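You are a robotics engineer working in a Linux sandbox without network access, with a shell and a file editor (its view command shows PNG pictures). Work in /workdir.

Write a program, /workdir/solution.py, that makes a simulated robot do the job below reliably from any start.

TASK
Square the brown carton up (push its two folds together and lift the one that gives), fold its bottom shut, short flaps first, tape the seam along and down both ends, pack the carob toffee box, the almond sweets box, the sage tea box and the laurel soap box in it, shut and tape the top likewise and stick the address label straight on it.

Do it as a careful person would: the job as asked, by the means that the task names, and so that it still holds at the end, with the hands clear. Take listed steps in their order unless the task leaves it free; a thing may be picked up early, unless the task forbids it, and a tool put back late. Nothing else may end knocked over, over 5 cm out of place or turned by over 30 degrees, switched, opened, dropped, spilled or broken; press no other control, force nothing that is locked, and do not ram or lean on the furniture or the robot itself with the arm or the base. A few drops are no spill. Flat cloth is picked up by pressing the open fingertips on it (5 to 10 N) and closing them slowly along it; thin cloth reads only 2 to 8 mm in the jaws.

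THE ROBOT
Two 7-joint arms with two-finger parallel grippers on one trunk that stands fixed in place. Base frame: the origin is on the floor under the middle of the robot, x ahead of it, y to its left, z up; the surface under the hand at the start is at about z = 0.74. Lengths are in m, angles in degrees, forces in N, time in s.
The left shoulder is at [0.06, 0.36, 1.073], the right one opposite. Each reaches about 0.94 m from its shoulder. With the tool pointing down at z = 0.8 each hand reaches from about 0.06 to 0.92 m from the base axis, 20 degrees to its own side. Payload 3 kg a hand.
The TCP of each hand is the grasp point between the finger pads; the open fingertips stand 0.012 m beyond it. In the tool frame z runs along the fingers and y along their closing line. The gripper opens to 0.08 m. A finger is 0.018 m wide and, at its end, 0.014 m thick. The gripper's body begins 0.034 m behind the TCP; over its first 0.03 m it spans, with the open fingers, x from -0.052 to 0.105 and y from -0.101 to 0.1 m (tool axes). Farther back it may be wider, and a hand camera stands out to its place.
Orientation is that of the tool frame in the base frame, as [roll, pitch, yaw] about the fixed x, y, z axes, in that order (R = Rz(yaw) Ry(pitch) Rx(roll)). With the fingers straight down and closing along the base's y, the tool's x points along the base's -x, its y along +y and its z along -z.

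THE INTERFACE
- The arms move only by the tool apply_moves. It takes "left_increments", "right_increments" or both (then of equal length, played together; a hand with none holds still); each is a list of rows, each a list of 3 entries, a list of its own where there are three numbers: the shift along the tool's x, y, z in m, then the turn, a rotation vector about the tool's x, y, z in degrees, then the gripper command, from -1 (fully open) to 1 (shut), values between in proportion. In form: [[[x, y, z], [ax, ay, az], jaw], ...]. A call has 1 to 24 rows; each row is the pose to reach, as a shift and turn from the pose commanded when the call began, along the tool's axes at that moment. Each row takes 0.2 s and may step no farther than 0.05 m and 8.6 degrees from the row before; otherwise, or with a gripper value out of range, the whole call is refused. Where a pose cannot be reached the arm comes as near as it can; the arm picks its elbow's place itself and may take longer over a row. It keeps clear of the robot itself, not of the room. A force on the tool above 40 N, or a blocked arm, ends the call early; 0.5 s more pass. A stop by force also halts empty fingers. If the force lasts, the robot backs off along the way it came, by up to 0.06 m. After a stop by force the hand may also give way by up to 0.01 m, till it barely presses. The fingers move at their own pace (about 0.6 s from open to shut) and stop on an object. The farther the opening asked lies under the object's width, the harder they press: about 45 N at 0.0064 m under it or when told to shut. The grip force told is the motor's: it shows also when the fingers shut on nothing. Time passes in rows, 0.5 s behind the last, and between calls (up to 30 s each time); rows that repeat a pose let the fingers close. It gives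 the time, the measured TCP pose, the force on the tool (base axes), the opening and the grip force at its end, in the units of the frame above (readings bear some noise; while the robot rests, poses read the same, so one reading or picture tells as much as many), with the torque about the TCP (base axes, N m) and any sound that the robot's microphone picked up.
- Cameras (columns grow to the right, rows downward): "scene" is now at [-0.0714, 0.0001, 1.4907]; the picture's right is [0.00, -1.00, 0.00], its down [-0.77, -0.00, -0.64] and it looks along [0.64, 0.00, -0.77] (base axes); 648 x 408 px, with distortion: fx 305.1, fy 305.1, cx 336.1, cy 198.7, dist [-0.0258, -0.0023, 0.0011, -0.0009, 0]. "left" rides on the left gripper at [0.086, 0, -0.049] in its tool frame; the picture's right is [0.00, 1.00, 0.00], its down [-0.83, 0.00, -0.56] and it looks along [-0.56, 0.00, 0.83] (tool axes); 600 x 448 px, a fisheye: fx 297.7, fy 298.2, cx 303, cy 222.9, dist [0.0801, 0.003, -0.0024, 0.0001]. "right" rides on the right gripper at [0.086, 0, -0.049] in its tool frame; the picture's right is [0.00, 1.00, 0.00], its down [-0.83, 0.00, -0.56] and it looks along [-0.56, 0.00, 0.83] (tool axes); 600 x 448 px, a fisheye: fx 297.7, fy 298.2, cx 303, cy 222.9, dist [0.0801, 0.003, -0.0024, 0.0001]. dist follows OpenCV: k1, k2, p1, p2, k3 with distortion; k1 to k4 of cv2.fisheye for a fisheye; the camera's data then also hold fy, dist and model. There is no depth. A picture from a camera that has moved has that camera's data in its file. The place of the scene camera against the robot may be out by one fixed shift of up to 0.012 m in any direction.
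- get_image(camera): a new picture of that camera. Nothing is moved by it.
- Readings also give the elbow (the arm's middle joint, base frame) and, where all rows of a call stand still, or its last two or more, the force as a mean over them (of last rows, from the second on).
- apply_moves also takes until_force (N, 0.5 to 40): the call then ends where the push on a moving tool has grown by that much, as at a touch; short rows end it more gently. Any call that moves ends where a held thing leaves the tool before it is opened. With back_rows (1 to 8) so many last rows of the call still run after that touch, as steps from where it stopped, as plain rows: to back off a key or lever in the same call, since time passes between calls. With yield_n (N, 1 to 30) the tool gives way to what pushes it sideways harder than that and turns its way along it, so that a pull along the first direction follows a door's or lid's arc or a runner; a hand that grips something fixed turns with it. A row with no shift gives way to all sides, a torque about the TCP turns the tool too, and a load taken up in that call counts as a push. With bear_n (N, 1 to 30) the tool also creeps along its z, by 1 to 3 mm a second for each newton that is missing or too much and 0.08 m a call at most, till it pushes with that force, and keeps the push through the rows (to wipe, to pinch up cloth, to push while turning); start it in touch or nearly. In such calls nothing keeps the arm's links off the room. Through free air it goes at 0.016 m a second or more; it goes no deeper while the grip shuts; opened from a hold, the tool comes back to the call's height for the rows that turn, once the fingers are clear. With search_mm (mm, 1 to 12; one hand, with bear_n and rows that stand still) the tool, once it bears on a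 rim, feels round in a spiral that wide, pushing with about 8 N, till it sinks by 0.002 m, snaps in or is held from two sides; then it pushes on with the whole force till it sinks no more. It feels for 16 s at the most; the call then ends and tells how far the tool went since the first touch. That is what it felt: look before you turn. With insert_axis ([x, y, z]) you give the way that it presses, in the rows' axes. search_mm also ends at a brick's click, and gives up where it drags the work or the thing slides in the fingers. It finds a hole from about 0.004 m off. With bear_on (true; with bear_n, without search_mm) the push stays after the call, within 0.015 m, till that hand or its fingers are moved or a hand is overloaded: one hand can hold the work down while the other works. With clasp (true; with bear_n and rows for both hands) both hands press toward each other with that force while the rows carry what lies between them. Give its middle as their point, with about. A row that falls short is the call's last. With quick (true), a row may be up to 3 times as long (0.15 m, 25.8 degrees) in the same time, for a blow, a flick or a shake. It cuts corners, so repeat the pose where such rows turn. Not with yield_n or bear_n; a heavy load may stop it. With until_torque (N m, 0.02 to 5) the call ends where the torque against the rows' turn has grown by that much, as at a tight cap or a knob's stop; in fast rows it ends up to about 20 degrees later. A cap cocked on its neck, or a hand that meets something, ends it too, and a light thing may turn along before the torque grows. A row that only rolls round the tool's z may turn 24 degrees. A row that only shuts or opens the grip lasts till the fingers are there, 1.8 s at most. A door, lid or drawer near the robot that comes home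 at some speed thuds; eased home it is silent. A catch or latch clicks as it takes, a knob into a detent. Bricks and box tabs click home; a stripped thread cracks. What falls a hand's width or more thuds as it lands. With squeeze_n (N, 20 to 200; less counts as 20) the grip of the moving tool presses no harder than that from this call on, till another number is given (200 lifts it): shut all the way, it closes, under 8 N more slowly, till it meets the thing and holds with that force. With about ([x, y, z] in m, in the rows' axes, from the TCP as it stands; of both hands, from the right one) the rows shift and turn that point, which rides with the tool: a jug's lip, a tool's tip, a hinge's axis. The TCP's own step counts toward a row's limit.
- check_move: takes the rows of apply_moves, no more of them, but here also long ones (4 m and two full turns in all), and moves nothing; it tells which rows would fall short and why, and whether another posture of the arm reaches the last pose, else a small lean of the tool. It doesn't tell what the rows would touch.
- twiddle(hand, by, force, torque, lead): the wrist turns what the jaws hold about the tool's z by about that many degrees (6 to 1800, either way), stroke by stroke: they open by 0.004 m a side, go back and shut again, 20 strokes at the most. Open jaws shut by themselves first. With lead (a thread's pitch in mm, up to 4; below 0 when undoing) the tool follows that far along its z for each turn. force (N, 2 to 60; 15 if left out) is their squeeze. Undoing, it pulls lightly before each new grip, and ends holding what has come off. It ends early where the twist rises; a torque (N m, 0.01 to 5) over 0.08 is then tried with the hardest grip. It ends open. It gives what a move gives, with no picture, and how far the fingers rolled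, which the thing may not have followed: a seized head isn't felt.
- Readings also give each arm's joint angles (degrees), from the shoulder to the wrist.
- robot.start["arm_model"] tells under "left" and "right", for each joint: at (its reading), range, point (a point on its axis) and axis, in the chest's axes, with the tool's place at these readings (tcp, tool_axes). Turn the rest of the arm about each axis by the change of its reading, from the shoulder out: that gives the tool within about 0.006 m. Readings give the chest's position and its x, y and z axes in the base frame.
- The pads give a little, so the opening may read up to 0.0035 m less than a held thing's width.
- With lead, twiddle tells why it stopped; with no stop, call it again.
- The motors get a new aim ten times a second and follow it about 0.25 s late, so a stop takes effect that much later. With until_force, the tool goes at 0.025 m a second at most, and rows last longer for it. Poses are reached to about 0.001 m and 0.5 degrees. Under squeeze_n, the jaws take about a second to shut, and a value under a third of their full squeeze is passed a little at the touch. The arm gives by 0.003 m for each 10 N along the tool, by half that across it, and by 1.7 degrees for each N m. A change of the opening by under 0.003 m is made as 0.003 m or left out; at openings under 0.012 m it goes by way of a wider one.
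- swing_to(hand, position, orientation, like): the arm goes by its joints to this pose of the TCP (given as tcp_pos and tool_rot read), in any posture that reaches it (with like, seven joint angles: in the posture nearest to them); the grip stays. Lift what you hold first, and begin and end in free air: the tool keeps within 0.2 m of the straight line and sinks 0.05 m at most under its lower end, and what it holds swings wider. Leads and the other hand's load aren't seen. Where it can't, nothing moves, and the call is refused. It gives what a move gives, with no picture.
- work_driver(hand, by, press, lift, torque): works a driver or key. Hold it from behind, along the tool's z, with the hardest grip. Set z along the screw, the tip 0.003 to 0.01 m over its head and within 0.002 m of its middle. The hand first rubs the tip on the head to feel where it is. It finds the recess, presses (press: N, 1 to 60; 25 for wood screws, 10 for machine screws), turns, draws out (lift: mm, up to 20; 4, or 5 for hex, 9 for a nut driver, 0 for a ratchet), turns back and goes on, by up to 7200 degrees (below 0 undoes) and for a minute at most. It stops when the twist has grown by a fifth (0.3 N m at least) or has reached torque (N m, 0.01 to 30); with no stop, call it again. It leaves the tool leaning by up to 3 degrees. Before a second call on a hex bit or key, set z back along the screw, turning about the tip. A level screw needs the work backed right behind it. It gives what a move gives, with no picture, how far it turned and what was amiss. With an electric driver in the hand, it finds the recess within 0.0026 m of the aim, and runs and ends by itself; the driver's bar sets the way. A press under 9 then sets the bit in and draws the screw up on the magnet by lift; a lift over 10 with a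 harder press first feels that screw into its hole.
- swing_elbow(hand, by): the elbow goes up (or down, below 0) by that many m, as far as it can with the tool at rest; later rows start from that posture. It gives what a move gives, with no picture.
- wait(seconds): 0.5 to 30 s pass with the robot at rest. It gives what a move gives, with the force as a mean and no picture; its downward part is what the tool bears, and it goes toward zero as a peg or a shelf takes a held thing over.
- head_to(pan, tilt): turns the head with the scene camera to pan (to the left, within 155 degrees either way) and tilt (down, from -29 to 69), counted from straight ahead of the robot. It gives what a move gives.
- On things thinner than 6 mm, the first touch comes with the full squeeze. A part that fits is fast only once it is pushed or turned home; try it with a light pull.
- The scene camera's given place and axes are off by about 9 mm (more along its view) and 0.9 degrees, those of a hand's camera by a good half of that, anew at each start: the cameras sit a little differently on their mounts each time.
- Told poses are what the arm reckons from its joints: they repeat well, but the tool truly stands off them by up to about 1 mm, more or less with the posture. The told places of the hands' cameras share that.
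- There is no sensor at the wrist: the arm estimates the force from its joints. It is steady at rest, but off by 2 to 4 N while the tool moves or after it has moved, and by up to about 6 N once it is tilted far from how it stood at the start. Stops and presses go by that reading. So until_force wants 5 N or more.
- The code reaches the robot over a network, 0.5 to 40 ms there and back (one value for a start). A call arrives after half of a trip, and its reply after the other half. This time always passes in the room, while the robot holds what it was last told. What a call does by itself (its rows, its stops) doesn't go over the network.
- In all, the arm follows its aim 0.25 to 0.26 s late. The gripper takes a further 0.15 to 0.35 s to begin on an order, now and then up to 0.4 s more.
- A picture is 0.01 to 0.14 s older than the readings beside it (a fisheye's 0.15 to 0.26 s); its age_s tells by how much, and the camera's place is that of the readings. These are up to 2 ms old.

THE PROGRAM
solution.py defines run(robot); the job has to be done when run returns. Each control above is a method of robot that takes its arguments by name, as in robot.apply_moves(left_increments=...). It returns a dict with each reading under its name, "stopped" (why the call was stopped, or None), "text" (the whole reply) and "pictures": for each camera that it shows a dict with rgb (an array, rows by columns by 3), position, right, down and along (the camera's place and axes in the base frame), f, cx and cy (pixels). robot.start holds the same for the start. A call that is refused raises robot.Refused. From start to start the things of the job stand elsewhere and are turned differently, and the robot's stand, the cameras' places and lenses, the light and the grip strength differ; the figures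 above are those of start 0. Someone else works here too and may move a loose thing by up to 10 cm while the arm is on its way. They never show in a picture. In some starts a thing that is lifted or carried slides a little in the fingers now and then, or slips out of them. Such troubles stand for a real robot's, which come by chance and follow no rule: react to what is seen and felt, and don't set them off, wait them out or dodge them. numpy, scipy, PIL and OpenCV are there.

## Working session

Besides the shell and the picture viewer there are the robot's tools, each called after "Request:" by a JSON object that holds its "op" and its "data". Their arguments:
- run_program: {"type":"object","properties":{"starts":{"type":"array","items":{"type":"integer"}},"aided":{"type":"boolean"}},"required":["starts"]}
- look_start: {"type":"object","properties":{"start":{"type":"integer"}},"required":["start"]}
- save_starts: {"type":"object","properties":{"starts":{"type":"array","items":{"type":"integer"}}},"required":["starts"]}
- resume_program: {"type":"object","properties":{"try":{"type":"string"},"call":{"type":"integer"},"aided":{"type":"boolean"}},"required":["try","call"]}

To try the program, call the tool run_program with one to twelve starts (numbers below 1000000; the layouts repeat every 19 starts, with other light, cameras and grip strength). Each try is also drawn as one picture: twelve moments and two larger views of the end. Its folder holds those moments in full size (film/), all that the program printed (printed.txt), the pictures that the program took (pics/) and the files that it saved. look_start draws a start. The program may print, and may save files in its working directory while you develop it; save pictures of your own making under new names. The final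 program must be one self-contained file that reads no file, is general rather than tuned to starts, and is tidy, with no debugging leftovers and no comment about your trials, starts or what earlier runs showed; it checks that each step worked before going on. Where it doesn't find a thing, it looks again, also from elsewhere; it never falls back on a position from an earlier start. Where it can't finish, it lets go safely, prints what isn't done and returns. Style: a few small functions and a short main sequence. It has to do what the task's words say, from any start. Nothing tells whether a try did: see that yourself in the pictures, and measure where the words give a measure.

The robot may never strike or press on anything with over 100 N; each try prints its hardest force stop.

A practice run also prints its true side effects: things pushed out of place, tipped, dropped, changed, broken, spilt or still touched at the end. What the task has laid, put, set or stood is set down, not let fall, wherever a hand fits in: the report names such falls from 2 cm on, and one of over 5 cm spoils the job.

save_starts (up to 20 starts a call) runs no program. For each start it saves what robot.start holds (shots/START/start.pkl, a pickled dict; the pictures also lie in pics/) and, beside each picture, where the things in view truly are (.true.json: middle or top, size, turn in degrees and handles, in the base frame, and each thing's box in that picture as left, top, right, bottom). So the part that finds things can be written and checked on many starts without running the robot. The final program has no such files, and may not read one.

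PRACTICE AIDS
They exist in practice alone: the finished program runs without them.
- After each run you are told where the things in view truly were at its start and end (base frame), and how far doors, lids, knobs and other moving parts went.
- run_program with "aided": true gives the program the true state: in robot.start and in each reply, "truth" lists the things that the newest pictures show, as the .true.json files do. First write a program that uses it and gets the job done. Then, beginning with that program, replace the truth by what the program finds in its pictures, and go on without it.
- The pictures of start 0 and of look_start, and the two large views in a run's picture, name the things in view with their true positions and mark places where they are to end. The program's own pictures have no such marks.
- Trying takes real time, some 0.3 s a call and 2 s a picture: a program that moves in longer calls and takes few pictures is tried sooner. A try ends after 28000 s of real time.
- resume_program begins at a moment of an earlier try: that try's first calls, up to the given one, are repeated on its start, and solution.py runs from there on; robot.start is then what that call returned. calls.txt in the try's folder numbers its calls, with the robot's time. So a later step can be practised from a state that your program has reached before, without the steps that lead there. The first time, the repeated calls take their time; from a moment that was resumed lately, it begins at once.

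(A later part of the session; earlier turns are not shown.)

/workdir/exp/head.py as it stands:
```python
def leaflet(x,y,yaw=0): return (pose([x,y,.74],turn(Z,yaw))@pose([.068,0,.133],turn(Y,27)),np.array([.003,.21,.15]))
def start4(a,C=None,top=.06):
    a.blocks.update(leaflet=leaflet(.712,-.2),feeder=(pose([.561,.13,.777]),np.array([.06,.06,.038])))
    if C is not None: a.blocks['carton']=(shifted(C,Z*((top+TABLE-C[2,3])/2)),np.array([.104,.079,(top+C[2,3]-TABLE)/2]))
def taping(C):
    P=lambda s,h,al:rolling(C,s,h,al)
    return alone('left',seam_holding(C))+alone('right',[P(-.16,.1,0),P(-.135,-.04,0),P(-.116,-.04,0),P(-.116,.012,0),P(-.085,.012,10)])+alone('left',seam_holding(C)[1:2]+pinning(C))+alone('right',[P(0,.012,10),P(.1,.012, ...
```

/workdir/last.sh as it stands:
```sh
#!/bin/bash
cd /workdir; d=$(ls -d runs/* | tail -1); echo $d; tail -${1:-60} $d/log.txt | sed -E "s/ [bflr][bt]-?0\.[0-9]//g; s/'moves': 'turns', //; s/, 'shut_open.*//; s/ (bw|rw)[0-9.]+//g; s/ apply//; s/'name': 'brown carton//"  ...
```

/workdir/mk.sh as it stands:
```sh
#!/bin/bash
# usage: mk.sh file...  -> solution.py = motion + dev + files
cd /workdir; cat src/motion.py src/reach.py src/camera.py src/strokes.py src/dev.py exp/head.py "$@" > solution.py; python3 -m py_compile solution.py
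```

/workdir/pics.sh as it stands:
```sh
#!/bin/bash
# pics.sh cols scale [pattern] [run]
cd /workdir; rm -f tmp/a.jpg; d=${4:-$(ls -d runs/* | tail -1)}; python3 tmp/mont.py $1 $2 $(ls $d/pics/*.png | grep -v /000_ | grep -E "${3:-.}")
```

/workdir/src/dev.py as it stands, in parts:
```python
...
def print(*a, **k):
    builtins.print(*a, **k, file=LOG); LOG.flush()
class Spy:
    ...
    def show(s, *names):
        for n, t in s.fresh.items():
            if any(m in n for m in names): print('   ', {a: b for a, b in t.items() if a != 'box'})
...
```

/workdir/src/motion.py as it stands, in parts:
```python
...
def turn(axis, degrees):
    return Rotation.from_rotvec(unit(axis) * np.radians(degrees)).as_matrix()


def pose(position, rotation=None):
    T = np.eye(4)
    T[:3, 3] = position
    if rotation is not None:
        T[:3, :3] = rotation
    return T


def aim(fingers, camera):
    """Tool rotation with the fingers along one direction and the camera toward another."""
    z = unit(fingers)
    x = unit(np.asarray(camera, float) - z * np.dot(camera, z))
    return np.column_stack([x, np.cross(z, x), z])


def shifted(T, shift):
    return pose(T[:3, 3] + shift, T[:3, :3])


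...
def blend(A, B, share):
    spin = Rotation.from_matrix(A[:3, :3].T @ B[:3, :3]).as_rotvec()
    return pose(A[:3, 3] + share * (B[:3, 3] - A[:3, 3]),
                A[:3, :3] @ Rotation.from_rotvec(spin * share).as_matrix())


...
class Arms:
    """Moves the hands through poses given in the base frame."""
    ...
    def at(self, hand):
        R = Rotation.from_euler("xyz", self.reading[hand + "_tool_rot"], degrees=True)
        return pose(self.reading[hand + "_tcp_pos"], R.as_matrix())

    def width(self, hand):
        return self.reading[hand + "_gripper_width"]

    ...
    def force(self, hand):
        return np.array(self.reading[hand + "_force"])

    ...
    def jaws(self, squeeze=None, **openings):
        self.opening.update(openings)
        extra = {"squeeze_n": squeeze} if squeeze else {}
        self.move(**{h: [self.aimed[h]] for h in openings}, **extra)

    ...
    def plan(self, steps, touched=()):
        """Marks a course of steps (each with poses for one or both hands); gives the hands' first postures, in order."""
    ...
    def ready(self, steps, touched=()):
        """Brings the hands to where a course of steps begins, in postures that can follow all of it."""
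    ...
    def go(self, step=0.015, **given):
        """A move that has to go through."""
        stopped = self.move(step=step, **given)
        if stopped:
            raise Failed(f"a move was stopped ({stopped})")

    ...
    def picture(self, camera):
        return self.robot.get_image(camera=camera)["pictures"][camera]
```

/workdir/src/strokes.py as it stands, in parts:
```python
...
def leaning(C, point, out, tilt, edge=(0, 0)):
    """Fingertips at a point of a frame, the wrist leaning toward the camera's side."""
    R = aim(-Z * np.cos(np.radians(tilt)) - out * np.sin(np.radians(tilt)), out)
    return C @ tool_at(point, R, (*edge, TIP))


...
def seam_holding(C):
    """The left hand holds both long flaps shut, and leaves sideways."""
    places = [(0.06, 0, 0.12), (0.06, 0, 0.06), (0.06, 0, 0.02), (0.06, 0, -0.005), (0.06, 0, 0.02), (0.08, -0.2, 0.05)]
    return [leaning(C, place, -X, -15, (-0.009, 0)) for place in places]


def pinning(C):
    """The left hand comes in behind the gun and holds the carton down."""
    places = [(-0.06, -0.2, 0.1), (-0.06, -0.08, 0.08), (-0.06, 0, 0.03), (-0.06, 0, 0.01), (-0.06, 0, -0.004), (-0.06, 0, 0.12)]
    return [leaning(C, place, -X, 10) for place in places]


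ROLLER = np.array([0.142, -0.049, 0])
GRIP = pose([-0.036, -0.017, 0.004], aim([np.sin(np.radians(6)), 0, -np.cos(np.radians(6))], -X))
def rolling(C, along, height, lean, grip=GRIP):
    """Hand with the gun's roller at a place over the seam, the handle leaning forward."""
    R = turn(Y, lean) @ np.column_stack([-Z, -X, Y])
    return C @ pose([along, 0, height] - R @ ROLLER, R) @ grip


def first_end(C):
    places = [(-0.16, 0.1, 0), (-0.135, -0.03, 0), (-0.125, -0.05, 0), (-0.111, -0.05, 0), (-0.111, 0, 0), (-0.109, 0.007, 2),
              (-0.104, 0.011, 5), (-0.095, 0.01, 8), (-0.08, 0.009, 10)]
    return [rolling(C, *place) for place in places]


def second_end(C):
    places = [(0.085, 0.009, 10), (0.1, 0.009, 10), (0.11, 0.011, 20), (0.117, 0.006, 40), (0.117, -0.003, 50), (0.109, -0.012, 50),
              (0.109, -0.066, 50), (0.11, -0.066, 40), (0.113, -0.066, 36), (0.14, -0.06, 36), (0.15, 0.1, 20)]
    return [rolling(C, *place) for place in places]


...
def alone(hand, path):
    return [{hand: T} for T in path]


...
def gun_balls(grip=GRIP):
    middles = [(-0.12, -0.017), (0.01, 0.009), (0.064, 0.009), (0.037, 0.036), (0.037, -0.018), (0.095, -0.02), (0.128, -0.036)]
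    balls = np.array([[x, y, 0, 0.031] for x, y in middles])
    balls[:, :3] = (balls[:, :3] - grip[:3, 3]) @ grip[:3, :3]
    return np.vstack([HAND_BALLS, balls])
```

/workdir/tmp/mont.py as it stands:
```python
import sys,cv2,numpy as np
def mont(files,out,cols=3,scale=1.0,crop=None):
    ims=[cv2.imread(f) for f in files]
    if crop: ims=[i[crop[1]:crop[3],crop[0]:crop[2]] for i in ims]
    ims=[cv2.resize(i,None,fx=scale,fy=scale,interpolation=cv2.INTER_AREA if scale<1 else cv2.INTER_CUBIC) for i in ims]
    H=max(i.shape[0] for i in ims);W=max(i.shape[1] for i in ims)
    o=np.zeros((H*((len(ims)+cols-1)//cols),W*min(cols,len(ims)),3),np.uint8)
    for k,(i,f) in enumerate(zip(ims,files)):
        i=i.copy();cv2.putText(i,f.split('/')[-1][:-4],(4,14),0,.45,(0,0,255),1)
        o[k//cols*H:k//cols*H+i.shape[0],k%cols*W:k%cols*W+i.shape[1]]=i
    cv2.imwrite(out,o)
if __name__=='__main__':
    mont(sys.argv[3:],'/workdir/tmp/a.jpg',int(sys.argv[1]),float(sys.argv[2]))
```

View /workdir/tmp/a.jpg

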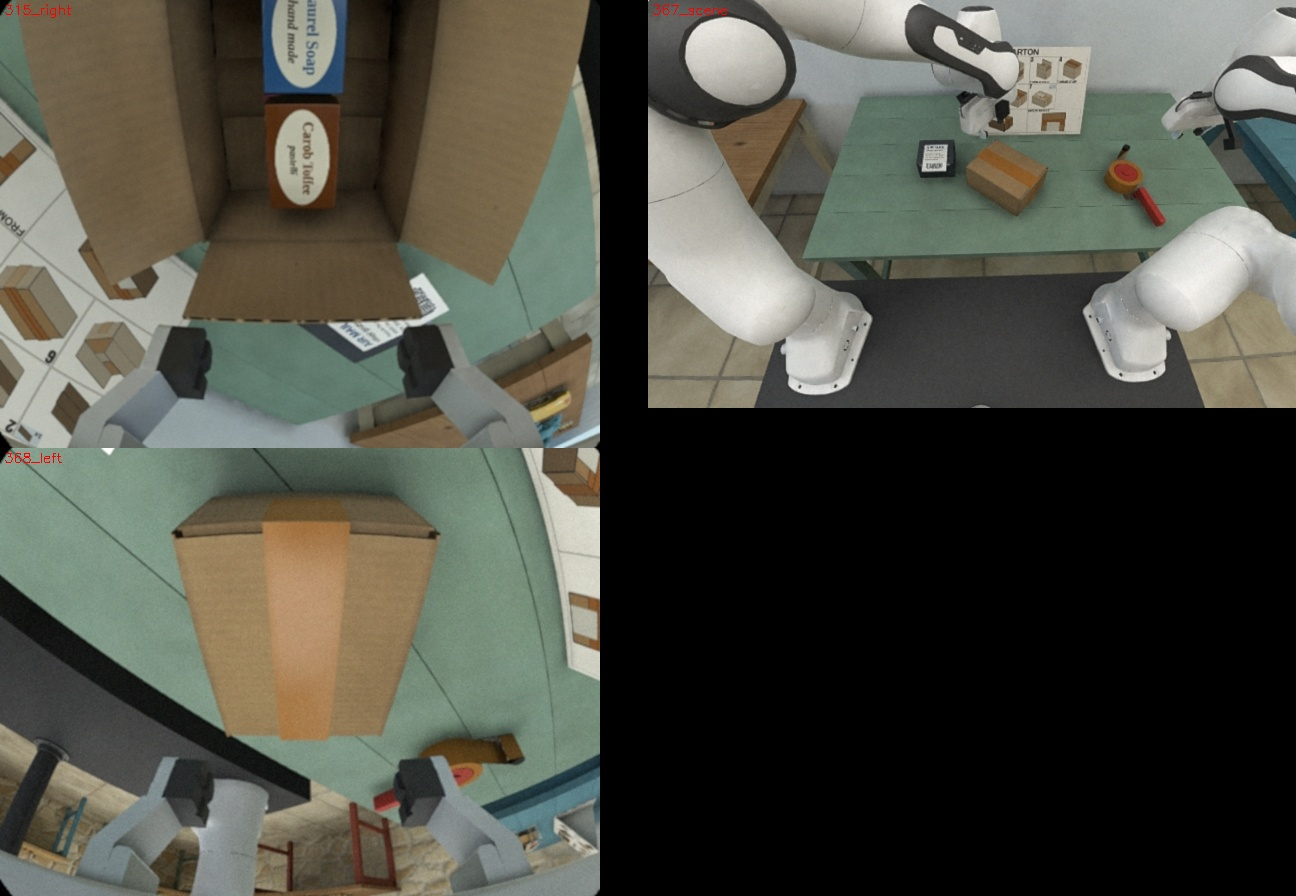

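```bash
cd /workdir
cat > exp/e23.py <<'E'
def slanted(F,point,side,pitch=45):
    k=np.radians(pitch)
    return F@pose(point,aim(X*np.cos(k)-Z*np.sin(k),side*Y))
def main(r):
    a=Arms(r); r.verbose=1
    C=pose([.471,-.0975,.833],turn(Z,230)); start4(a,C,0)
    a.opening.update(left=.08,right=.08)
    st=[{'left':leaning(C,[-.14,0,.06],-X,0),'right':leaning(C,[.14,0,.06],X,0)}]*2
    a.ready(st,['carton']); a.picture('left'); a.picture('right')
    F=pose([.502,.131,.815])   # front edge of feeder, x into the feeder
    a.opening.update(left=.05)
    opts=[alone('left',[slanted(F,p,side) for p in ([-.06,0,.1],[-.045,0,.03],[-.0127,0,.0127],[-.05,0,.06],[-.07,0,.15])]) for side in (1,-1)]
    print([a.plan(o,['feeder'])[0] for o in opts])
    st=max(opts,key=lambda st:a.plan(st,['feeder'])[0]); w=[s['left'] for s in st]
    E=pose([.47,-.07,.9],aim(-Z*.9+Y*.4,-Y))
    a.ready(st+alone('right',[E,E]),['feeder'])
    a.go(left=w[1]); a.go(left=w[2],step=.006); a.picture('right'); a.picture('left')
    a.jaws(20,left=0); a.picture('right'); r.show('label')
    a.go(left=blend(w[2],w[3],.4),step=.004); a.picture('right'); r.show('label')
    a.go(left=w[3],step=.004); a.picture('right'); r.show('label')
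    a.go(left=w[4],step=.006); a.picture('right'); a.picture('left'); r.show('label')
E
./mk.sh exp/e23.py
```

```text
(no output)
```

Request:
{"op": "resume_program", "data": {"try": "049_start4", "call": 300, "aided": true}}

```text
start 4: the program ran to its end; ended at 643 s after 20 calls; force stops 0; side effects: pp label is still touched; picture: runs/050_start4/film.png
truly, at the start (base frame, m): brown carton middle [0.405, -0.125, 0.742], turned -90.0 degrees; carob toffee box middle [0.296, 0.278, 0.756], turned 166.0 degrees; brown carton inside top [0.365, -0.125, 0.818], turned -90.0 degrees; almond sweets box middle [0.301, 0.123, 0.758], turned -172.0 degrees; sage tea box middle [0.426, 0.055, 0.76], turned -107.0 degrees; laurel soap box middle [0.419, 0.171, 0.755], turned 22.0 degrees; address label middle [0.535, 0.13, 0.815], turned -90.0 degrees; brown carton back top flap middle [0.489, -0.275, 0.751], turned to 0.0 degrees (shut 90.0, open 0.0); brown carton front top flap middle [0.489, -0.125, 0.742], turned to 0.0 degrees (shut 90.0, open 0.0); brown carton back wall middle [0.405, -0.275, 0.751], turned to 178.0 degrees (shut 90.0, open 0.0); brown carton left top flap middle [0.485, -0.1, 0.748], turned to 0.0 degrees (shut 90.0, open 0.0); brown carton left wall middle [0.405, -0.1, 0.748], turned to 2.0 degrees (shut 90.0, open 0.0); leaflet middle [0.809, -0.2, 0.873], turned -90.0 degrees; brown carton back bottom flap middle [0.321, -0.275, 0.751], turned to 0.0 degrees (shut 90.0, open 0.0); label feeder middle [0.561, 0.13, 0.777], turned -90.0 degrees; brown carton front bottom flap middle [0.321, -0.125, 0.742], turned to 0.0 degrees (shut 90.0, open 0.0)
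truly, at the end (base frame, m): brown carton middle [0.412, -0.048, 0.787], turned 50.0 degrees; address label middle [0.467, 0.13, 0.92], turned -91.0 degrees; brown carton front top flap middle [0.442, -0.072, 0.833], turned to 90.3 degrees (shut 90.0, open 0.0); brown carton right top flap middle [0.512, -0.049, 0.829], turned to 90.0 degrees (shut 90.0, open 0.0); brown carton back top flap middle [0.501, -0.122, 0.833], turned to 90.3 degrees (shut 90.0, open 0.0); brown carton left top flap middle [0.43, -0.146, 0.829], turned to 90.0 degrees (shut 90.0, open 0.0); brown carton right wall middle [0.537, -0.019, 0.787], turned to 89.9 degrees (shut 90.0, open 0.0); brown carton back wall middle [0.53, -0.147, 0.787], turned to 90.1 degrees (shut 90.0, open 0.0); brown carton left wall middle [0.406, -0.175, 0.787], turned to 89.9 degrees (shut 90.0, open 0.0); label feeder middle [0.561, 0.131, 0.777], turned -90.0 degrees; leaflet middle [0.809, -0.2, 0.873], turned -90.0 degrees; red tape gun middle [0.44, -0.508, 0.769], turned 10.0 degrees
truly, parts that move: brown carton back top flap turns from 90 (shut) to 0 (open) degrees: 0 at the start, -46.1 to 90.3 on the way, 90.3 at the end; brown carton front top flap turns from 90 (shut) to 0 (open) degrees: 0 at the start, -46.2 to 90.3 on the way, 90.3 at the end; brown carton back wall turns from 90 (shut) to 0 (open) degrees: 178 at the start, 90.1 to 178 on the way, 90.1 at the end; brown carton left top flap turns from 90 (shut) to 0 (open) degrees: 0 at the start, 0 to 98.2 on the way, 90 at the end; brown carton left wall turns from 90 (shut) to 0 (open) degrees: 2 at the start, 2 to 89.9 on the way, 89.9 at the end; brown carton back bottom flap turns from 90 (shut) to 0 (open) degrees: 0 at the start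, 0 to 90.1 on the way, 90 at the end; brown carton front bottom flap turns from 90 (shut) to 0 (open) degrees: 0 at the start, 0 to 90.1 on the way, 90 at the end; brown carton right top flap turns from 90 (shut) to 0 (open) degrees: -0 at the start, -0 to 99.4 on the way, 90 at the end
```

```bash
cd /workdir && W=200 ./last.sh 100 | sed -E "s/ (bb|fb|lb|rb|lw|bt|ft|lt|rt)[0-9.]+//g; s/, 'axis.*//"; ./pics.sh 3 .85 '_(left|right)'
```

```text
runs/050_start4
#1 616s wait L[0.509 -0.050 0.965] F[0.6 0.0 0.5] w64 R[0.409 -0.529 1.024] F[-0.7 -1.0 -0.4] w50
ready [1.   0.54 3.18] [('l', 0), ('r', 0)]
#2 618s L[0.561 0.010 0.905] F[-0.2 -0.9 0.7] w80
#3 621s R[0.381 -0.206 0.905] F[0.2 -0.4 -0.3] w80
#4 pic left
#5 pic right
[np.float64(0.8872218522348551), np.float64(0.9939766567527225)]
ready [0.99 0.77 1.94] [('l', 0), ('r', 0)]
#6 626s L[0.442 0.131 0.915] F[-0.8 0.1 0.3] w50
#7 629s R[0.470 -0.070 0.900] F[-1.6 -2.1 0.5] w80
#8 630s L[0.457 0.131 0.845] F[-0.7 -0.1 1.7] w50
#9 632s L[0.489 0.131 0.828] F[-0.9 1.9 1.7] w50
#10 pic right
#11 pic left
#12 635s L[0.491 0.131 0.832] F[1.3 1.7 12.1] w5
#13 pic right
    {'name': 'address label', 'centre': [0.544, 0.13, 0.824], 'size': [0.076, 0.114, 0.0], 'yaw': -90.0, 'tilt': 0, 'foot_top_z': [0.815, 0.832]}
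    {'name': 'label feeder', 'centre': [0.562, 0.131, 0.777], 'size': [0.12, 0.118, 0.075], 'yaw': -90.0, 'tilt': 0, 'foot_top_z': [0.74, 0.815]}
#14 637s L[0.475 0.131 0.847] F[1.1 0.1 -0.5] w0
#15 pic right
    {'name': 'address label', 'centre': [0.527, 0.13, 0.831], 'size': [0.076, 0.114, 0.0], 'yaw': -90.0, 'tilt': 6, 'foot_top_z': [0.815, 0.846]}
    {'name': 'label feeder', 'centre': [0.561, 0.131, 0.777], 'size': [0.12, 0.118, 0.075], 'yaw': -90.0, 'tilt': 0, 'foot_top_z': [0.74, 0.815]}
#16 640s L[0.452 0.131 0.875] F[0.0 -0.2 -0.2] w0
#17 pic right
    {'name': 'address label', 'centre': [0.5, 0.13, 0.845], 'size': [0.076, 0.114, 0.0], 'yaw': -91.0, 'tilt': 31, 'foot_top_z': [0.815, 0.875]}
    {'name': 'label feeder', 'centre': [0.561, 0.131, 0.777], 'size': [0.12, 0.118, 0.075], 'yaw': -90.0, 'tilt': 0, 'foot_top_z': [0.74, 0.815]}
#18 643s L[0.432 0.131 0.965] F[0.0 0.4 -0.8] w0
#19 pic right
#20 pic left
    {'name': 'address label', 'centre': [0.467, 0.13, 0.92], 'size': [0.076, 0.114, 0.0], 'yaw': -91.0, 'tilt': 55, 'foot_top_z': [0.875, 0.965]}
    {'name': 'label feeder', 'centre': [0.561, 0.131, 0.777], 'size': [0.12, 0.118, 0.075], 'yaw': -90.0, 'tilt': 0, 'foot_top_z': [0.74, 0.815]}
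END 20
```

View /workdir/tmp/a.jpg

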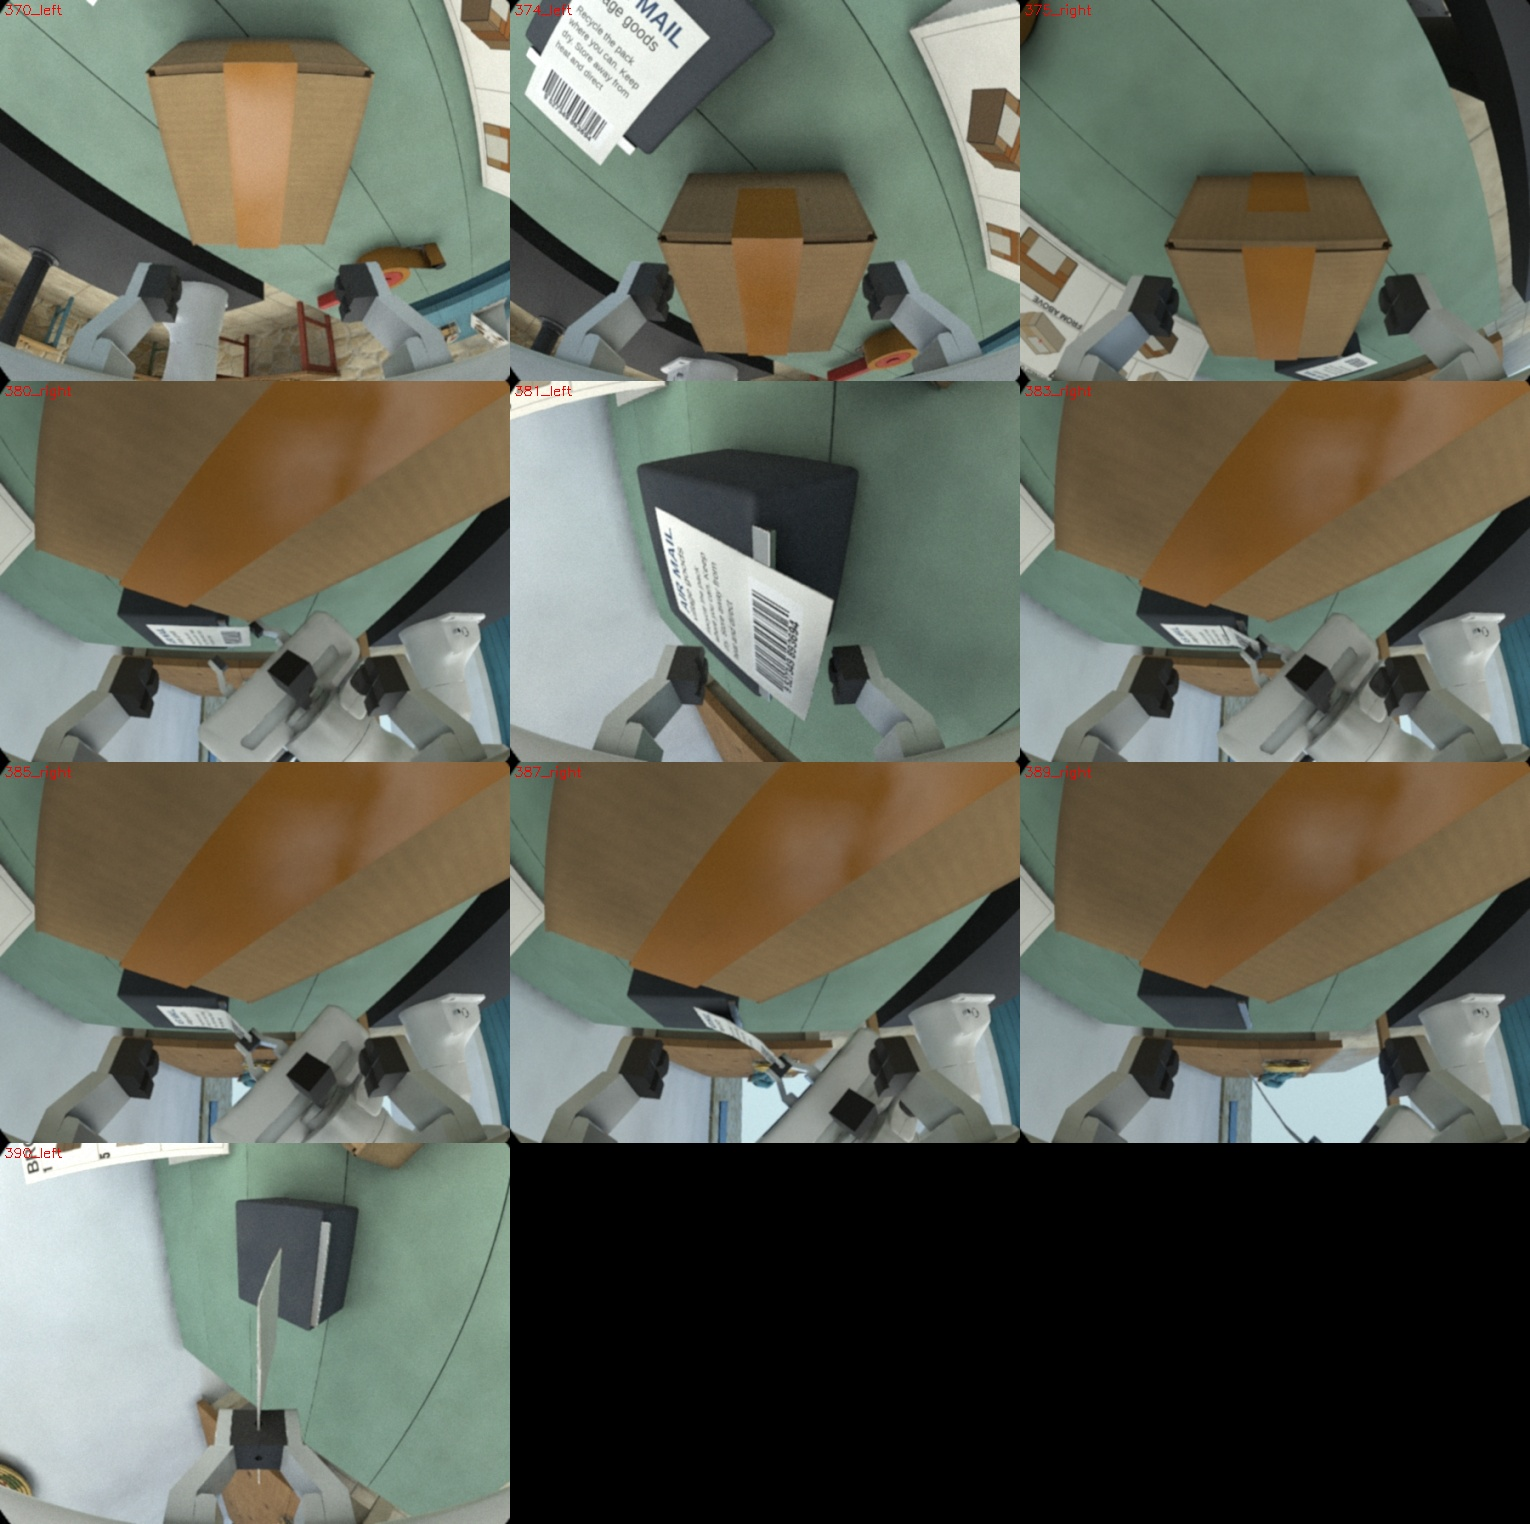

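```bash
cd /workdir
cat > exp/e24.py <<'E'
def slanted(F,point,side,pitch=45):
    k=np.radians(pitch)
    return F@pose(point,aim(X*np.cos(k)-Z*np.sin(k),side*Y))
def course(C,d,n,side):
    F=C@pose([0,n,.002],turn(Z,90-90*d))
    lay=[slanted(F,[s,0,h],side) for s,h in ((-.013,.16),(-.013,.095),(-.031,.066),(-.043,.043),(-.05,.024))]
    off=[slanted(F,[s,0,h],side) for s,h in ((-.075,.026),(-.11,.06),(-.13,.16))]
    H=lambda s,n,h:leaning(F,[s,n,h],X,20,(.009,0))
    press=[H(.1,0,.14),H(.04,0,.03),H(.04,0,-.002)]
    return F,lay,off,press,H
def main(r):
    a=Arms(r); r.verbose=1
    C=pose([.471,-.0975,.833],turn(Z,230)); start4(a,C,0)
    a.opening.update(left=0,right=.03)
    side=int(np.sign(a.at('left')[1,0])); opts=[]
    for d in (1,-1):
        for n in (.036,-.036):
            F,lay,off,press,H=course(C,d,n,side)
            st=alone('left',lay)+alone('right',press)+alone('left',off)
            opts.append((a.plan(st,['carton'])[0],d,n,st)); print(d,n,a.why)
    m,d,n,st=max(opts,key=lambda o:o[0]); F,lay,off,press,H=course(C,d,n,side)
    def where():
        t=r.fresh.get('address label')
        if t: print('   label',(np.linalg.inv(F)@np.r_[t['centre'],1])[:3],t['yaw'],t['tilt'],t['foot_top_z'])
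    a.ready(st,['carton']); where()
    a.go(left=lay[1]); where(); a.go(left=lay[2:],step=.008); where(); a.picture('right')
    a.go(right=press[1]); a.go(right=press[2],step=.004); where()
    a.jaws(left=.014); where(); a.picture('left'); a.go(left=off[0],step=.004); where(); a.picture('left'); a.go(left=off[1:]); where(); a.picture('left')
    a.go(right=[H(.04,0,.0)]+[H(-.05,0,0)],step=.01); a.go(right=H(0,0,.12)); where(); a.picture('right')
E
./mk.sh exp/e24.py
```

```text
(no output)
```

Request:
{"op": "resume_program", "data": {"try": "050_start4", "call": 320, "aided": true}}

```text
start 4: the program ran to its end; ended at 683 s after 21 calls; force stops 0; side effects: none; picture: runs/051_start4/film.png
truly, at the start (base frame, m): brown carton middle [0.405, -0.125, 0.742], turned -90.0 degrees; carob toffee box middle [0.296, 0.278, 0.756], turned 166.0 degrees; brown carton inside top [0.365, -0.125, 0.818], turned -90.0 degrees; almond sweets box middle [0.301, 0.123, 0.758], turned -172.0 degrees; sage tea box middle [0.426, 0.055, 0.76], turned -107.0 degrees; laurel soap box middle [0.419, 0.171, 0.755], turned 22.0 degrees; address label middle [0.535, 0.13, 0.815], turned -90.0 degrees; brown carton back top flap middle [0.489, -0.275, 0.751], turned to 0.0 degrees (shut 90.0, open 0.0); brown carton front top flap middle [0.489, -0.125, 0.742], turned to 0.0 degrees (shut 90.0, open 0.0); brown carton back wall middle [0.405, -0.275, 0.751], turned to 178.0 degrees (shut 90.0, open 0.0); brown carton left top flap middle [0.485, -0.1, 0.748], turned to 0.0 degrees (shut 90.0, open 0.0); brown carton left wall middle [0.405, -0.1, 0.748], turned to 2.0 degrees (shut 90.0, open 0.0); leaflet middle [0.809, -0.2, 0.873], turned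 -90.0 degrees; brown carton back bottom flap middle [0.321, -0.275, 0.751], turned to 0.0 degrees (shut 90.0, open 0.0); label feeder middle [0.561, 0.13, 0.777], turned -90.0 degrees; brown carton front bottom flap middle [0.321, -0.125, 0.742], turned to 0.0 degrees (shut 90.0, open 0.0)
truly, at the end (base frame, m): brown carton middle [0.434, -0.017, 0.787], turned 66.0 degrees; address label middle [0.535, -0.063, 0.835], turned 156.0 degrees; brown carton left top flap middle [0.478, -0.106, 0.829], turned to 89.9 degrees (shut 90.0, open 0.0); brown carton back top flap middle [0.54, -0.064, 0.833], turned to 90.3 degrees (shut 90.0, open 0.0); brown carton front top flap middle [0.469, -0.032, 0.833], turned to 90.3 degrees (shut 90.0, open 0.0); brown carton right top flap middle [0.53, 0.01, 0.829], turned to 90.0 degrees (shut 90.0, open 0.0); brown carton left wall middle [0.463, -0.141, 0.787], turned to 89.9 degrees (shut 90.0, open 0.0); brown carton back wall middle [0.575, -0.079, 0.787], turned to 90.1 degrees (shut 90.0, open 0.0); brown carton right wall middle [0.546, 0.045, 0.787], turned to 89.9 degrees (shut 90.0, open 0.0); label feeder middle [0.561, 0.131, 0.777], turned -90.0 degrees; leaflet middle [0.809, -0.2, 0.873], turned -90.0 degrees; red tape gun middle [0.44, -0.508, 0.769], turned 10.0 degrees
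truly, parts that move: brown carton back top flap turns from 90 (shut) to 0 (open) degrees: 0 at the start, 0 to 90.3 on the way, 90.3 at the end; brown carton front top flap turns from 90 (shut) to 0 (open) degrees: 0 at the start, 0 to 90.3 on the way, 90.3 at the end; brown carton back wall turns from 90 (shut) to 0 (open) degrees: 178 at the start, 90.1 to 178 on the way, 90.1 at the end; brown carton left top flap turns from 90 (shut) to 0 (open) degrees: 0 at the start, 0 to 90 on the way, 89.9 at the end; brown carton left wall turns from 90 (shut) to 0 (open) degrees: 2 at the start, 2 to 89.9 on the way, 89.9 at the end; brown carton back bottom flap turns from 90 (shut) to 0 (open) degrees: 0 at the start, 0 to 0 on the way, 0 at the end; brown carton front bottom flap turns from 90 (shut) to 0 (open) degrees: 0 at the start, 0 to 0 on the way, 0 at the end; brown carton right top flap turns from 90 (shut) to 0 (open) degrees: 90 at the start, 90 to 90 on the way, 90 at the end
```

```bash
cd /workdir && W=200 ./last.sh 100 | sed -E "s/ (bb|fb|lb|rb|lw|bt|ft|lt|rt)[0-9.]+//g; s/, 'axis.*//; s/np.float64//g"; ./pics.sh 3 .8 '_(left|right)'
```

```text
runs/051_start4
#1 644s wait L[0.432 0.131 0.965] F[-0.2 0.3 -0.7] w0 R[0.470 -0.070 0.899] F[-0.7 -1.7 0.4] w80
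1 0.036 ((0.9987358574840072), (0.8512680557733404), (0.5405625735377722))
1 -0.036 ((0.4843879478625829), (0.4912197500899841), (0.5405695219677837))
-1 0.036 ((0.9944094410973464), (0.9976966655246571), (-0.7406910927249573))
-1 -0.036 ((0.9951888305182396), (0.9979102942173479), (-0.8285695207740819))
ready [1.   0.85 0.54] [('r', array([ 12., -37.,   7., 148.,  19.,  52., -41.])), ('l', array([ 29.,  18.,   6.,  92.,  44.,  79., -17.]))]
#2 648s R[0.469 -0.071 1.137] F[-0.9 -0.6 0.7] w30
#3 653s swing R[0.437 -0.193 1.137] F[-1.4 -0.5 -0.8] w30
#4 654s R[0.437 -0.194 0.988] F[-1.7 -0.3 1.0] w30
#5 656s L[0.432 0.131 1.137] F[-1.1 1.0 -0.8] w0
#6 661s swing L[0.507 -0.110 1.137] F[0.3 -0.3 -1.9] w0
#7 662s L[0.507 -0.110 0.995] F[0.8 0.5 -0.6] w0
   label [ 0.0211 -0.0013  0.112 ] 140.0 57 [0.901, 0.994]
#8 664s L[0.506 -0.111 0.929] F[0.8 0.2 -0.2] w0
   label [ 0.0218 -0.0021  0.048 ] 140.0 56 [0.837, 0.929]
#9 667s L[0.529 -0.083 0.862] F[-2.6 -2.6 9.7] w0
   label [ 0.0041 -0.0012  0.013 ] 140.0 0 [0.834, 0.861]
#10 pic right
#11 669s R[0.475 -0.149 0.879] F[-1.2 -1.4 0.9] w30
#12 671s R[0.476 -0.149 0.850] F[-1.5 -1.4 5.8] w30
   label [ 0.0041 -0.0012  0.013 ] 140.0 0 [0.834, 0.861]
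#13 673s L[0.529 -0.083 0.863] F[0.7 -1.0 0.8] w14
   label [ 0.0019 -0.0017  0.01  ] 140.0 0 [0.834, 0.856]
#14 pic left
#15 675s L[0.547 -0.062 0.861] F[1.1 -3.0 -0.1] w14
   label [-0.0009 -0.0015  0.    ] 140.0 0 [0.834, 0.836]
#16 pic left
#17 678s L[0.582 -0.020 0.995] F[0.3 -0.8 -2.1] w14
   label [-0.0009 -0.0015  0.    ] 140.0 0 [0.834, 0.836]
#18 pic left
#19 681s R[0.534 -0.080 0.850] F[-2.4 -3.9 3.0] w30
#20 683s R[0.501 -0.118 0.969] F[-1.6 -2.4 -1.0] w30
   label [-0.0676 -0.0091  0.    ] 156.0 0 [0.834, 0.836]
#21 pic right
END 21
```

View /workdir/tmp/a.jpg

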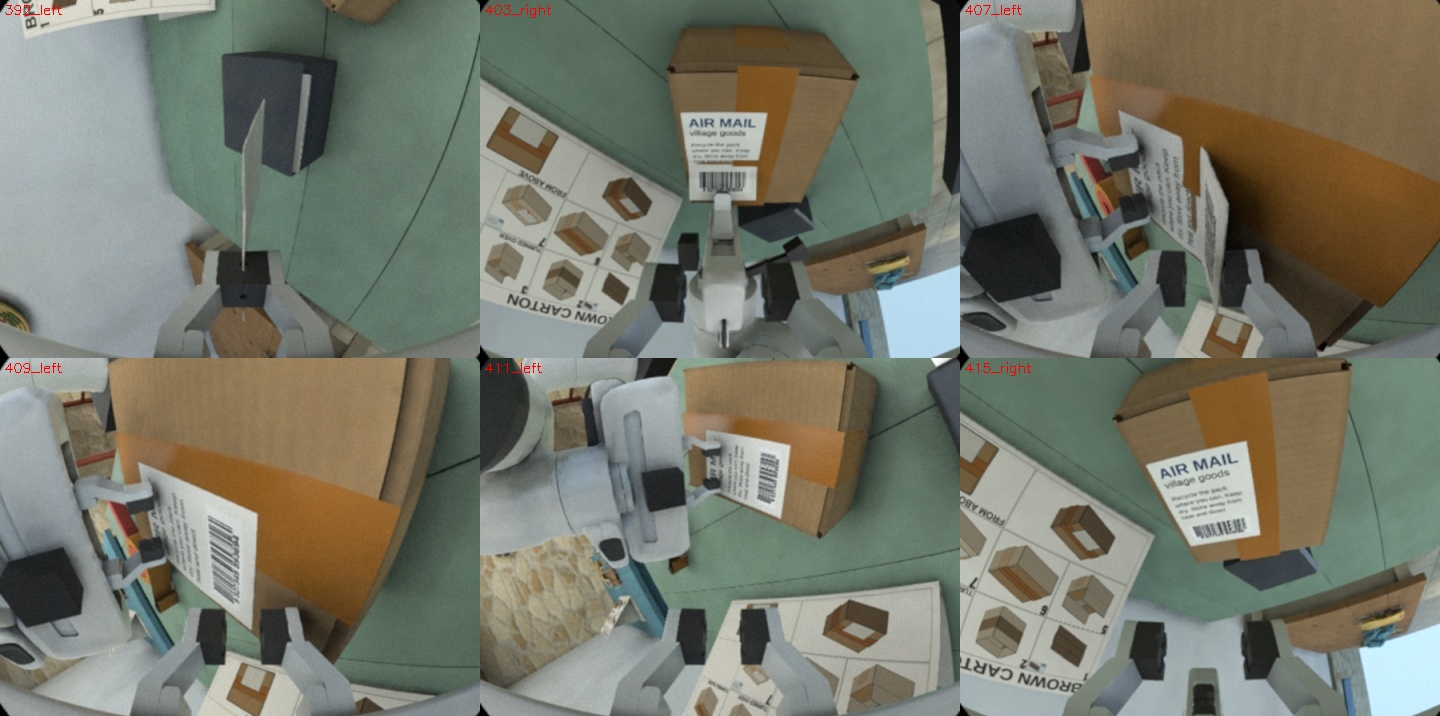

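```bash
cd /workdir
cat > exp/e25.py <<'E'
def main(r):
    a=Arms(r); r.verbose=1
    C=pose([.469,-.098,.833],turn(Z,230)); start4(a,C,0); a.links['right'].load=gun_balls()
    ho,pi,f,s=seam_holding(C),pinning(C),first_end(C),second_end(C)
    a.opening['left']=.064; a.aimed['left']=ho[3]; a.aimed['right']=f[0]
    P=lambda s,h,al:rolling(C,s,h,al)
    def go(*w,step=.006):
        r.verbose=0; a.heard=''; a.go(right=[P(*p) for p in w],step=step,swivel=3)
        print(w[-1],'F',(C[:3,:3].T@a.force('right')).round(1),'roller',((np.linalg.inv(C)@a.at('right')@np.linalg.inv(GRIP))@np.r_[ROLLER,1])[[0,2]],'w',round(a.width('right')*1000,1),a.heard)
    go((-.135,-.03,0),(-.125,-.05,0),step=.015); go((-.111,-.05,0),step=.004)
    for h in (-.045,-.035,-.02,-.01,0): go((-.111,h,0))
    go((-.109,.007,2)); go((-.104,.011,5)); go((-.095,.01,8)); go((-.08,.009,10))
    a.go(left=ho[4:],step=.025); go((.085,.009,10),step=.01)
    a.go(left=pi[:2],step=.035); a.go(left=pi[2:4]); a.go(left=pi[4],step=.004)
    for p in ((.1,.009,20),(.106,.008,35),(.108,.005,48),(.107,-.002,55),(.106,-.01,55),(.106,-.02,55),(.106,-.035,55),(.106,-.05,55),(.106,-.066,55),(.108,-.066,47),(.11,-.066,40)): go(p)
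    go((.14,-.06,38),(.15,.1,20),step=.02); a.go(left=pi[5]); a.picture('left'); a.go(right=shifted(a.aimed['right'],[.05,-.15,.05]),step=.04); a.picture('scene')
E
./mk.sh exp/e25.py
```

```text
(no output)
```

Request:
{"op": "resume_program", "data": {"try": "049_start4", "call": 277, "aided": true}}

```text
start 4: the program ran to its end; ended at 615 s after 33 calls; force stops 0; side effects: pp gun is still touched; picture: runs/052_start4/film.png
truly, at the start (base frame, m): brown carton middle [0.405, -0.125, 0.742], turned -90.0 degrees; carob toffee box middle [0.296, 0.278, 0.756], turned 166.0 degrees; brown carton inside top [0.365, -0.125, 0.818], turned -90.0 degrees; almond sweets box middle [0.301, 0.123, 0.758], turned -172.0 degrees; sage tea box middle [0.426, 0.055, 0.76], turned -107.0 degrees; laurel soap box middle [0.419, 0.171, 0.755], turned 22.0 degrees; address label middle [0.535, 0.13, 0.815], turned -90.0 degrees; brown carton back top flap middle [0.489, -0.275, 0.751], turned to 0.0 degrees (shut 90.0, open 0.0); brown carton front top flap middle [0.489, -0.125, 0.742], turned to 0.0 degrees (shut 90.0, open 0.0); brown carton back wall middle [0.405, -0.275, 0.751], turned to 178.0 degrees (shut 90.0, open 0.0); brown carton left top flap middle [0.485, -0.1, 0.748], turned to 0.0 degrees (shut 90.0, open 0.0); brown carton left wall middle [0.405, -0.1, 0.748], turned to 2.0 degrees (shut 90.0, open 0.0); leaflet middle [0.809, -0.2, 0.873], turned -90.0 degrees; brown carton back bottom flap middle [0.321, -0.275, 0.751], turned to 0.0 degrees (shut 90.0, open 0.0); label feeder middle [0.561, 0.13, 0.777], turned -90.0 degrees; brown carton front bottom flap middle [0.321, -0.125, 0.742], turned to 0.0 degrees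 (shut 90.0, open 0.0)
truly, at the end (base frame, m): brown carton middle [0.413, -0.048, 0.787], turned 50.0 degrees; address label middle [0.535, 0.131, 0.815], turned -90.0 degrees; red tape gun middle [0.421, -0.365, 1.134], turned 50.0 degrees; brown carton right top flap middle [0.512, -0.049, 0.829], turned to 90.0 degrees (shut 90.0, open 0.0); brown carton front top flap middle [0.442, -0.073, 0.833], turned to 90.3 degrees (shut 90.0, open 0.0); brown carton back top flap middle [0.501, -0.122, 0.833], turned to 90.3 degrees (shut 90.0, open 0.0); brown carton right wall middle [0.537, -0.02, 0.787], turned to 89.9 degrees (shut 90.0, open 0.0); brown carton left top flap middle [0.43, -0.146, 0.829], turned to 90.0 degrees (shut 90.0, open 0.0); brown carton back wall middle [0.53, -0.147, 0.787], turned to 90.1 degrees (shut 90.0, open 0.0); brown carton left wall middle [0.406, -0.176, 0.787], turned to 89.9 degrees (shut 90.0, open 0.0); label feeder middle [0.561, 0.131, 0.777], turned -90.0 degrees; leaflet middle [0.809, -0.2, 0.873], turned -90.0 degrees
truly, parts that move: brown carton back top flap turns from 90 (shut) to 0 (open) degrees: 0 at the start, -46.1 to 90.3 on the way, 90.3 at the end; brown carton front top flap turns from 90 (shut) to 0 (open) degrees: 0 at the start, -46.2 to 90.3 on the way, 90.3 at the end; brown carton back wall turns from 90 (shut) to 0 (open) degrees: 178 at the start, 90.1 to 178 on the way, 90.1 at the end; brown carton left top flap turns from 90 (shut) to 0 (open) degrees: 0 at the start, 0 to 98.2 on the way, 90 at the end; brown carton left wall turns from 90 (shut) to 0 (open) degrees: 2 at the start, 2 to 89.9 on the way, 89.9 at the end; brown carton back bottom flap turns from 90 (shut) to 0 (open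) degrees: 0 at the start, 0 to 90.1 on the way, 90 at the end; brown carton front bottom flap turns from 90 (shut) to 0 (open) degrees: 0 at the start, 0 to 90.1 on the way, 90 at the end; brown carton right top flap turns from 90 (shut) to 0 (open) degrees: -0 at the start, -0 to 99.4 on the way, 90 at the end
```

```bash
cd /workdir && W=200 ./last.sh 100; python3 - <<'E'
import cv2,glob
im=cv2.imread(sorted(glob.glob(sorted(glob.glob('runs/*'))[-1]+'/pics/*scene.png'))[-1])[130:225,305:425]
cv2.imwrite('tmp/a.jpg',cv2.resize(im,None,fx=6,fy=6,interpolation=cv2.INTER_CUBIC))
E
```

```text
runs/052_start4
#1 566s wait L[0.435 -0.141 0.849] F[-1.0 -0.3 15.7] w63 R[0.595 0.047 1.111] F[-2.9 -1.9 -1.5] w22 bb90.0 bt90.0 ft90.0 lb89.7 lt89.7 lw89.9 rt89.7
(-0.125, -0.05, 0) F [ 3.4 -1.1 -2.2] roller [-0.1238 -0.0493] w 22.0 
(-0.111, -0.05, 0) F [-3.7 -0.1 -3. ] roller [-0.1174 -0.0494] w 22.0 rip
(-0.111, -0.045, 0) F [-2.5  0.3 -3.4] roller [-0.1172 -0.0446] w 22.0 snap, rip
(-0.111, -0.035, 0) F [-2.2 -0.9 -3.2] roller [-0.117 -0.035] w 22.0 
(-0.111, -0.02, 0) F [-0.6 -0.4 -2.9] roller [-0.117  -0.0193] w 22.0 
(-0.111, -0.01, 0) F [-2.  -0.6 -3.7] roller [-0.1169 -0.0095] w 22.0 rip
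(-0.111, 0, 0) F [-0.  -0.9 -2. ] roller [-0.1158  0.0008] w 22.0 
(-0.109, 0.007, 2) F [ 1.4 -0.6 -1.4] roller [-0.1095  0.0072] w 22.0 rip
(-0.104, 0.011, 5) F [ 1.7 -0.1  0.4] roller [-0.1037  0.0123] w 22.0 
(-0.095, 0.01, 8) F [ 3.3 -0.9  8. ] roller [-0.0943  0.013 ] w 22.0 
(-0.08, 0.009, 10) F [ 2.7 -0.5  8.1] roller [-0.0803  0.013 ] w 22.0 rip
(0.085, 0.009, 10) F [ 2.8 -0.7  9.4] roller [0.0851 0.0128] w 22.0 rip, rip, rip, rip
(0.1, 0.009, 20) F [ 2.5 -1.7 -1.7] roller [0.102  0.0106] w 22.0 
(0.106, 0.008, 35) F [ 5.1 -1.6 -2.1] roller [0.1078 0.0096] w 22.0 
(0.108, 0.005, 48) F [ 2.8 -0.7 -3.3] roller [0.1087 0.0065] w 22.0 
(0.107, -0.002, 55) F [11.  -0.  -2.6] roller [ 0.1121 -0.0031] w 22.0 rip
(0.106, -0.01, 55) F [11.5 -0.3 -2.9] roller [ 0.1116 -0.0114] w 22.0 
(0.106, -0.02, 55) F [10.6  0.4 -2.9] roller [ 0.1115 -0.0213] w 22.0 rip
(0.106, -0.035, 55) F [11.3  0.2 -1.4] roller [ 0.1111 -0.0364] w 22.0 
(0.106, -0.05, 55) F [ 9.8 -0.4 -1.9] roller [ 0.1111 -0.0508] w 22.0 rip, snap, rip
(0.106, -0.066, 55) F [ 9.9 -0.4 -1.5] roller [ 0.111  -0.0671] w 22.0 
(0.108, -0.066, 47) F [ 6.5 -1.6 -3.8] roller [ 0.1109 -0.0651] w 22.0 
(0.11, -0.066, 40) F [11.9  0.6 -0.5] roller [ 0.1144 -0.0647] w 22.0 
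(0.15, 0.1, 20) F [ 3.  -0.3 -2.7] roller [0.1503 0.1026] w 22.0 snap
END 33
```

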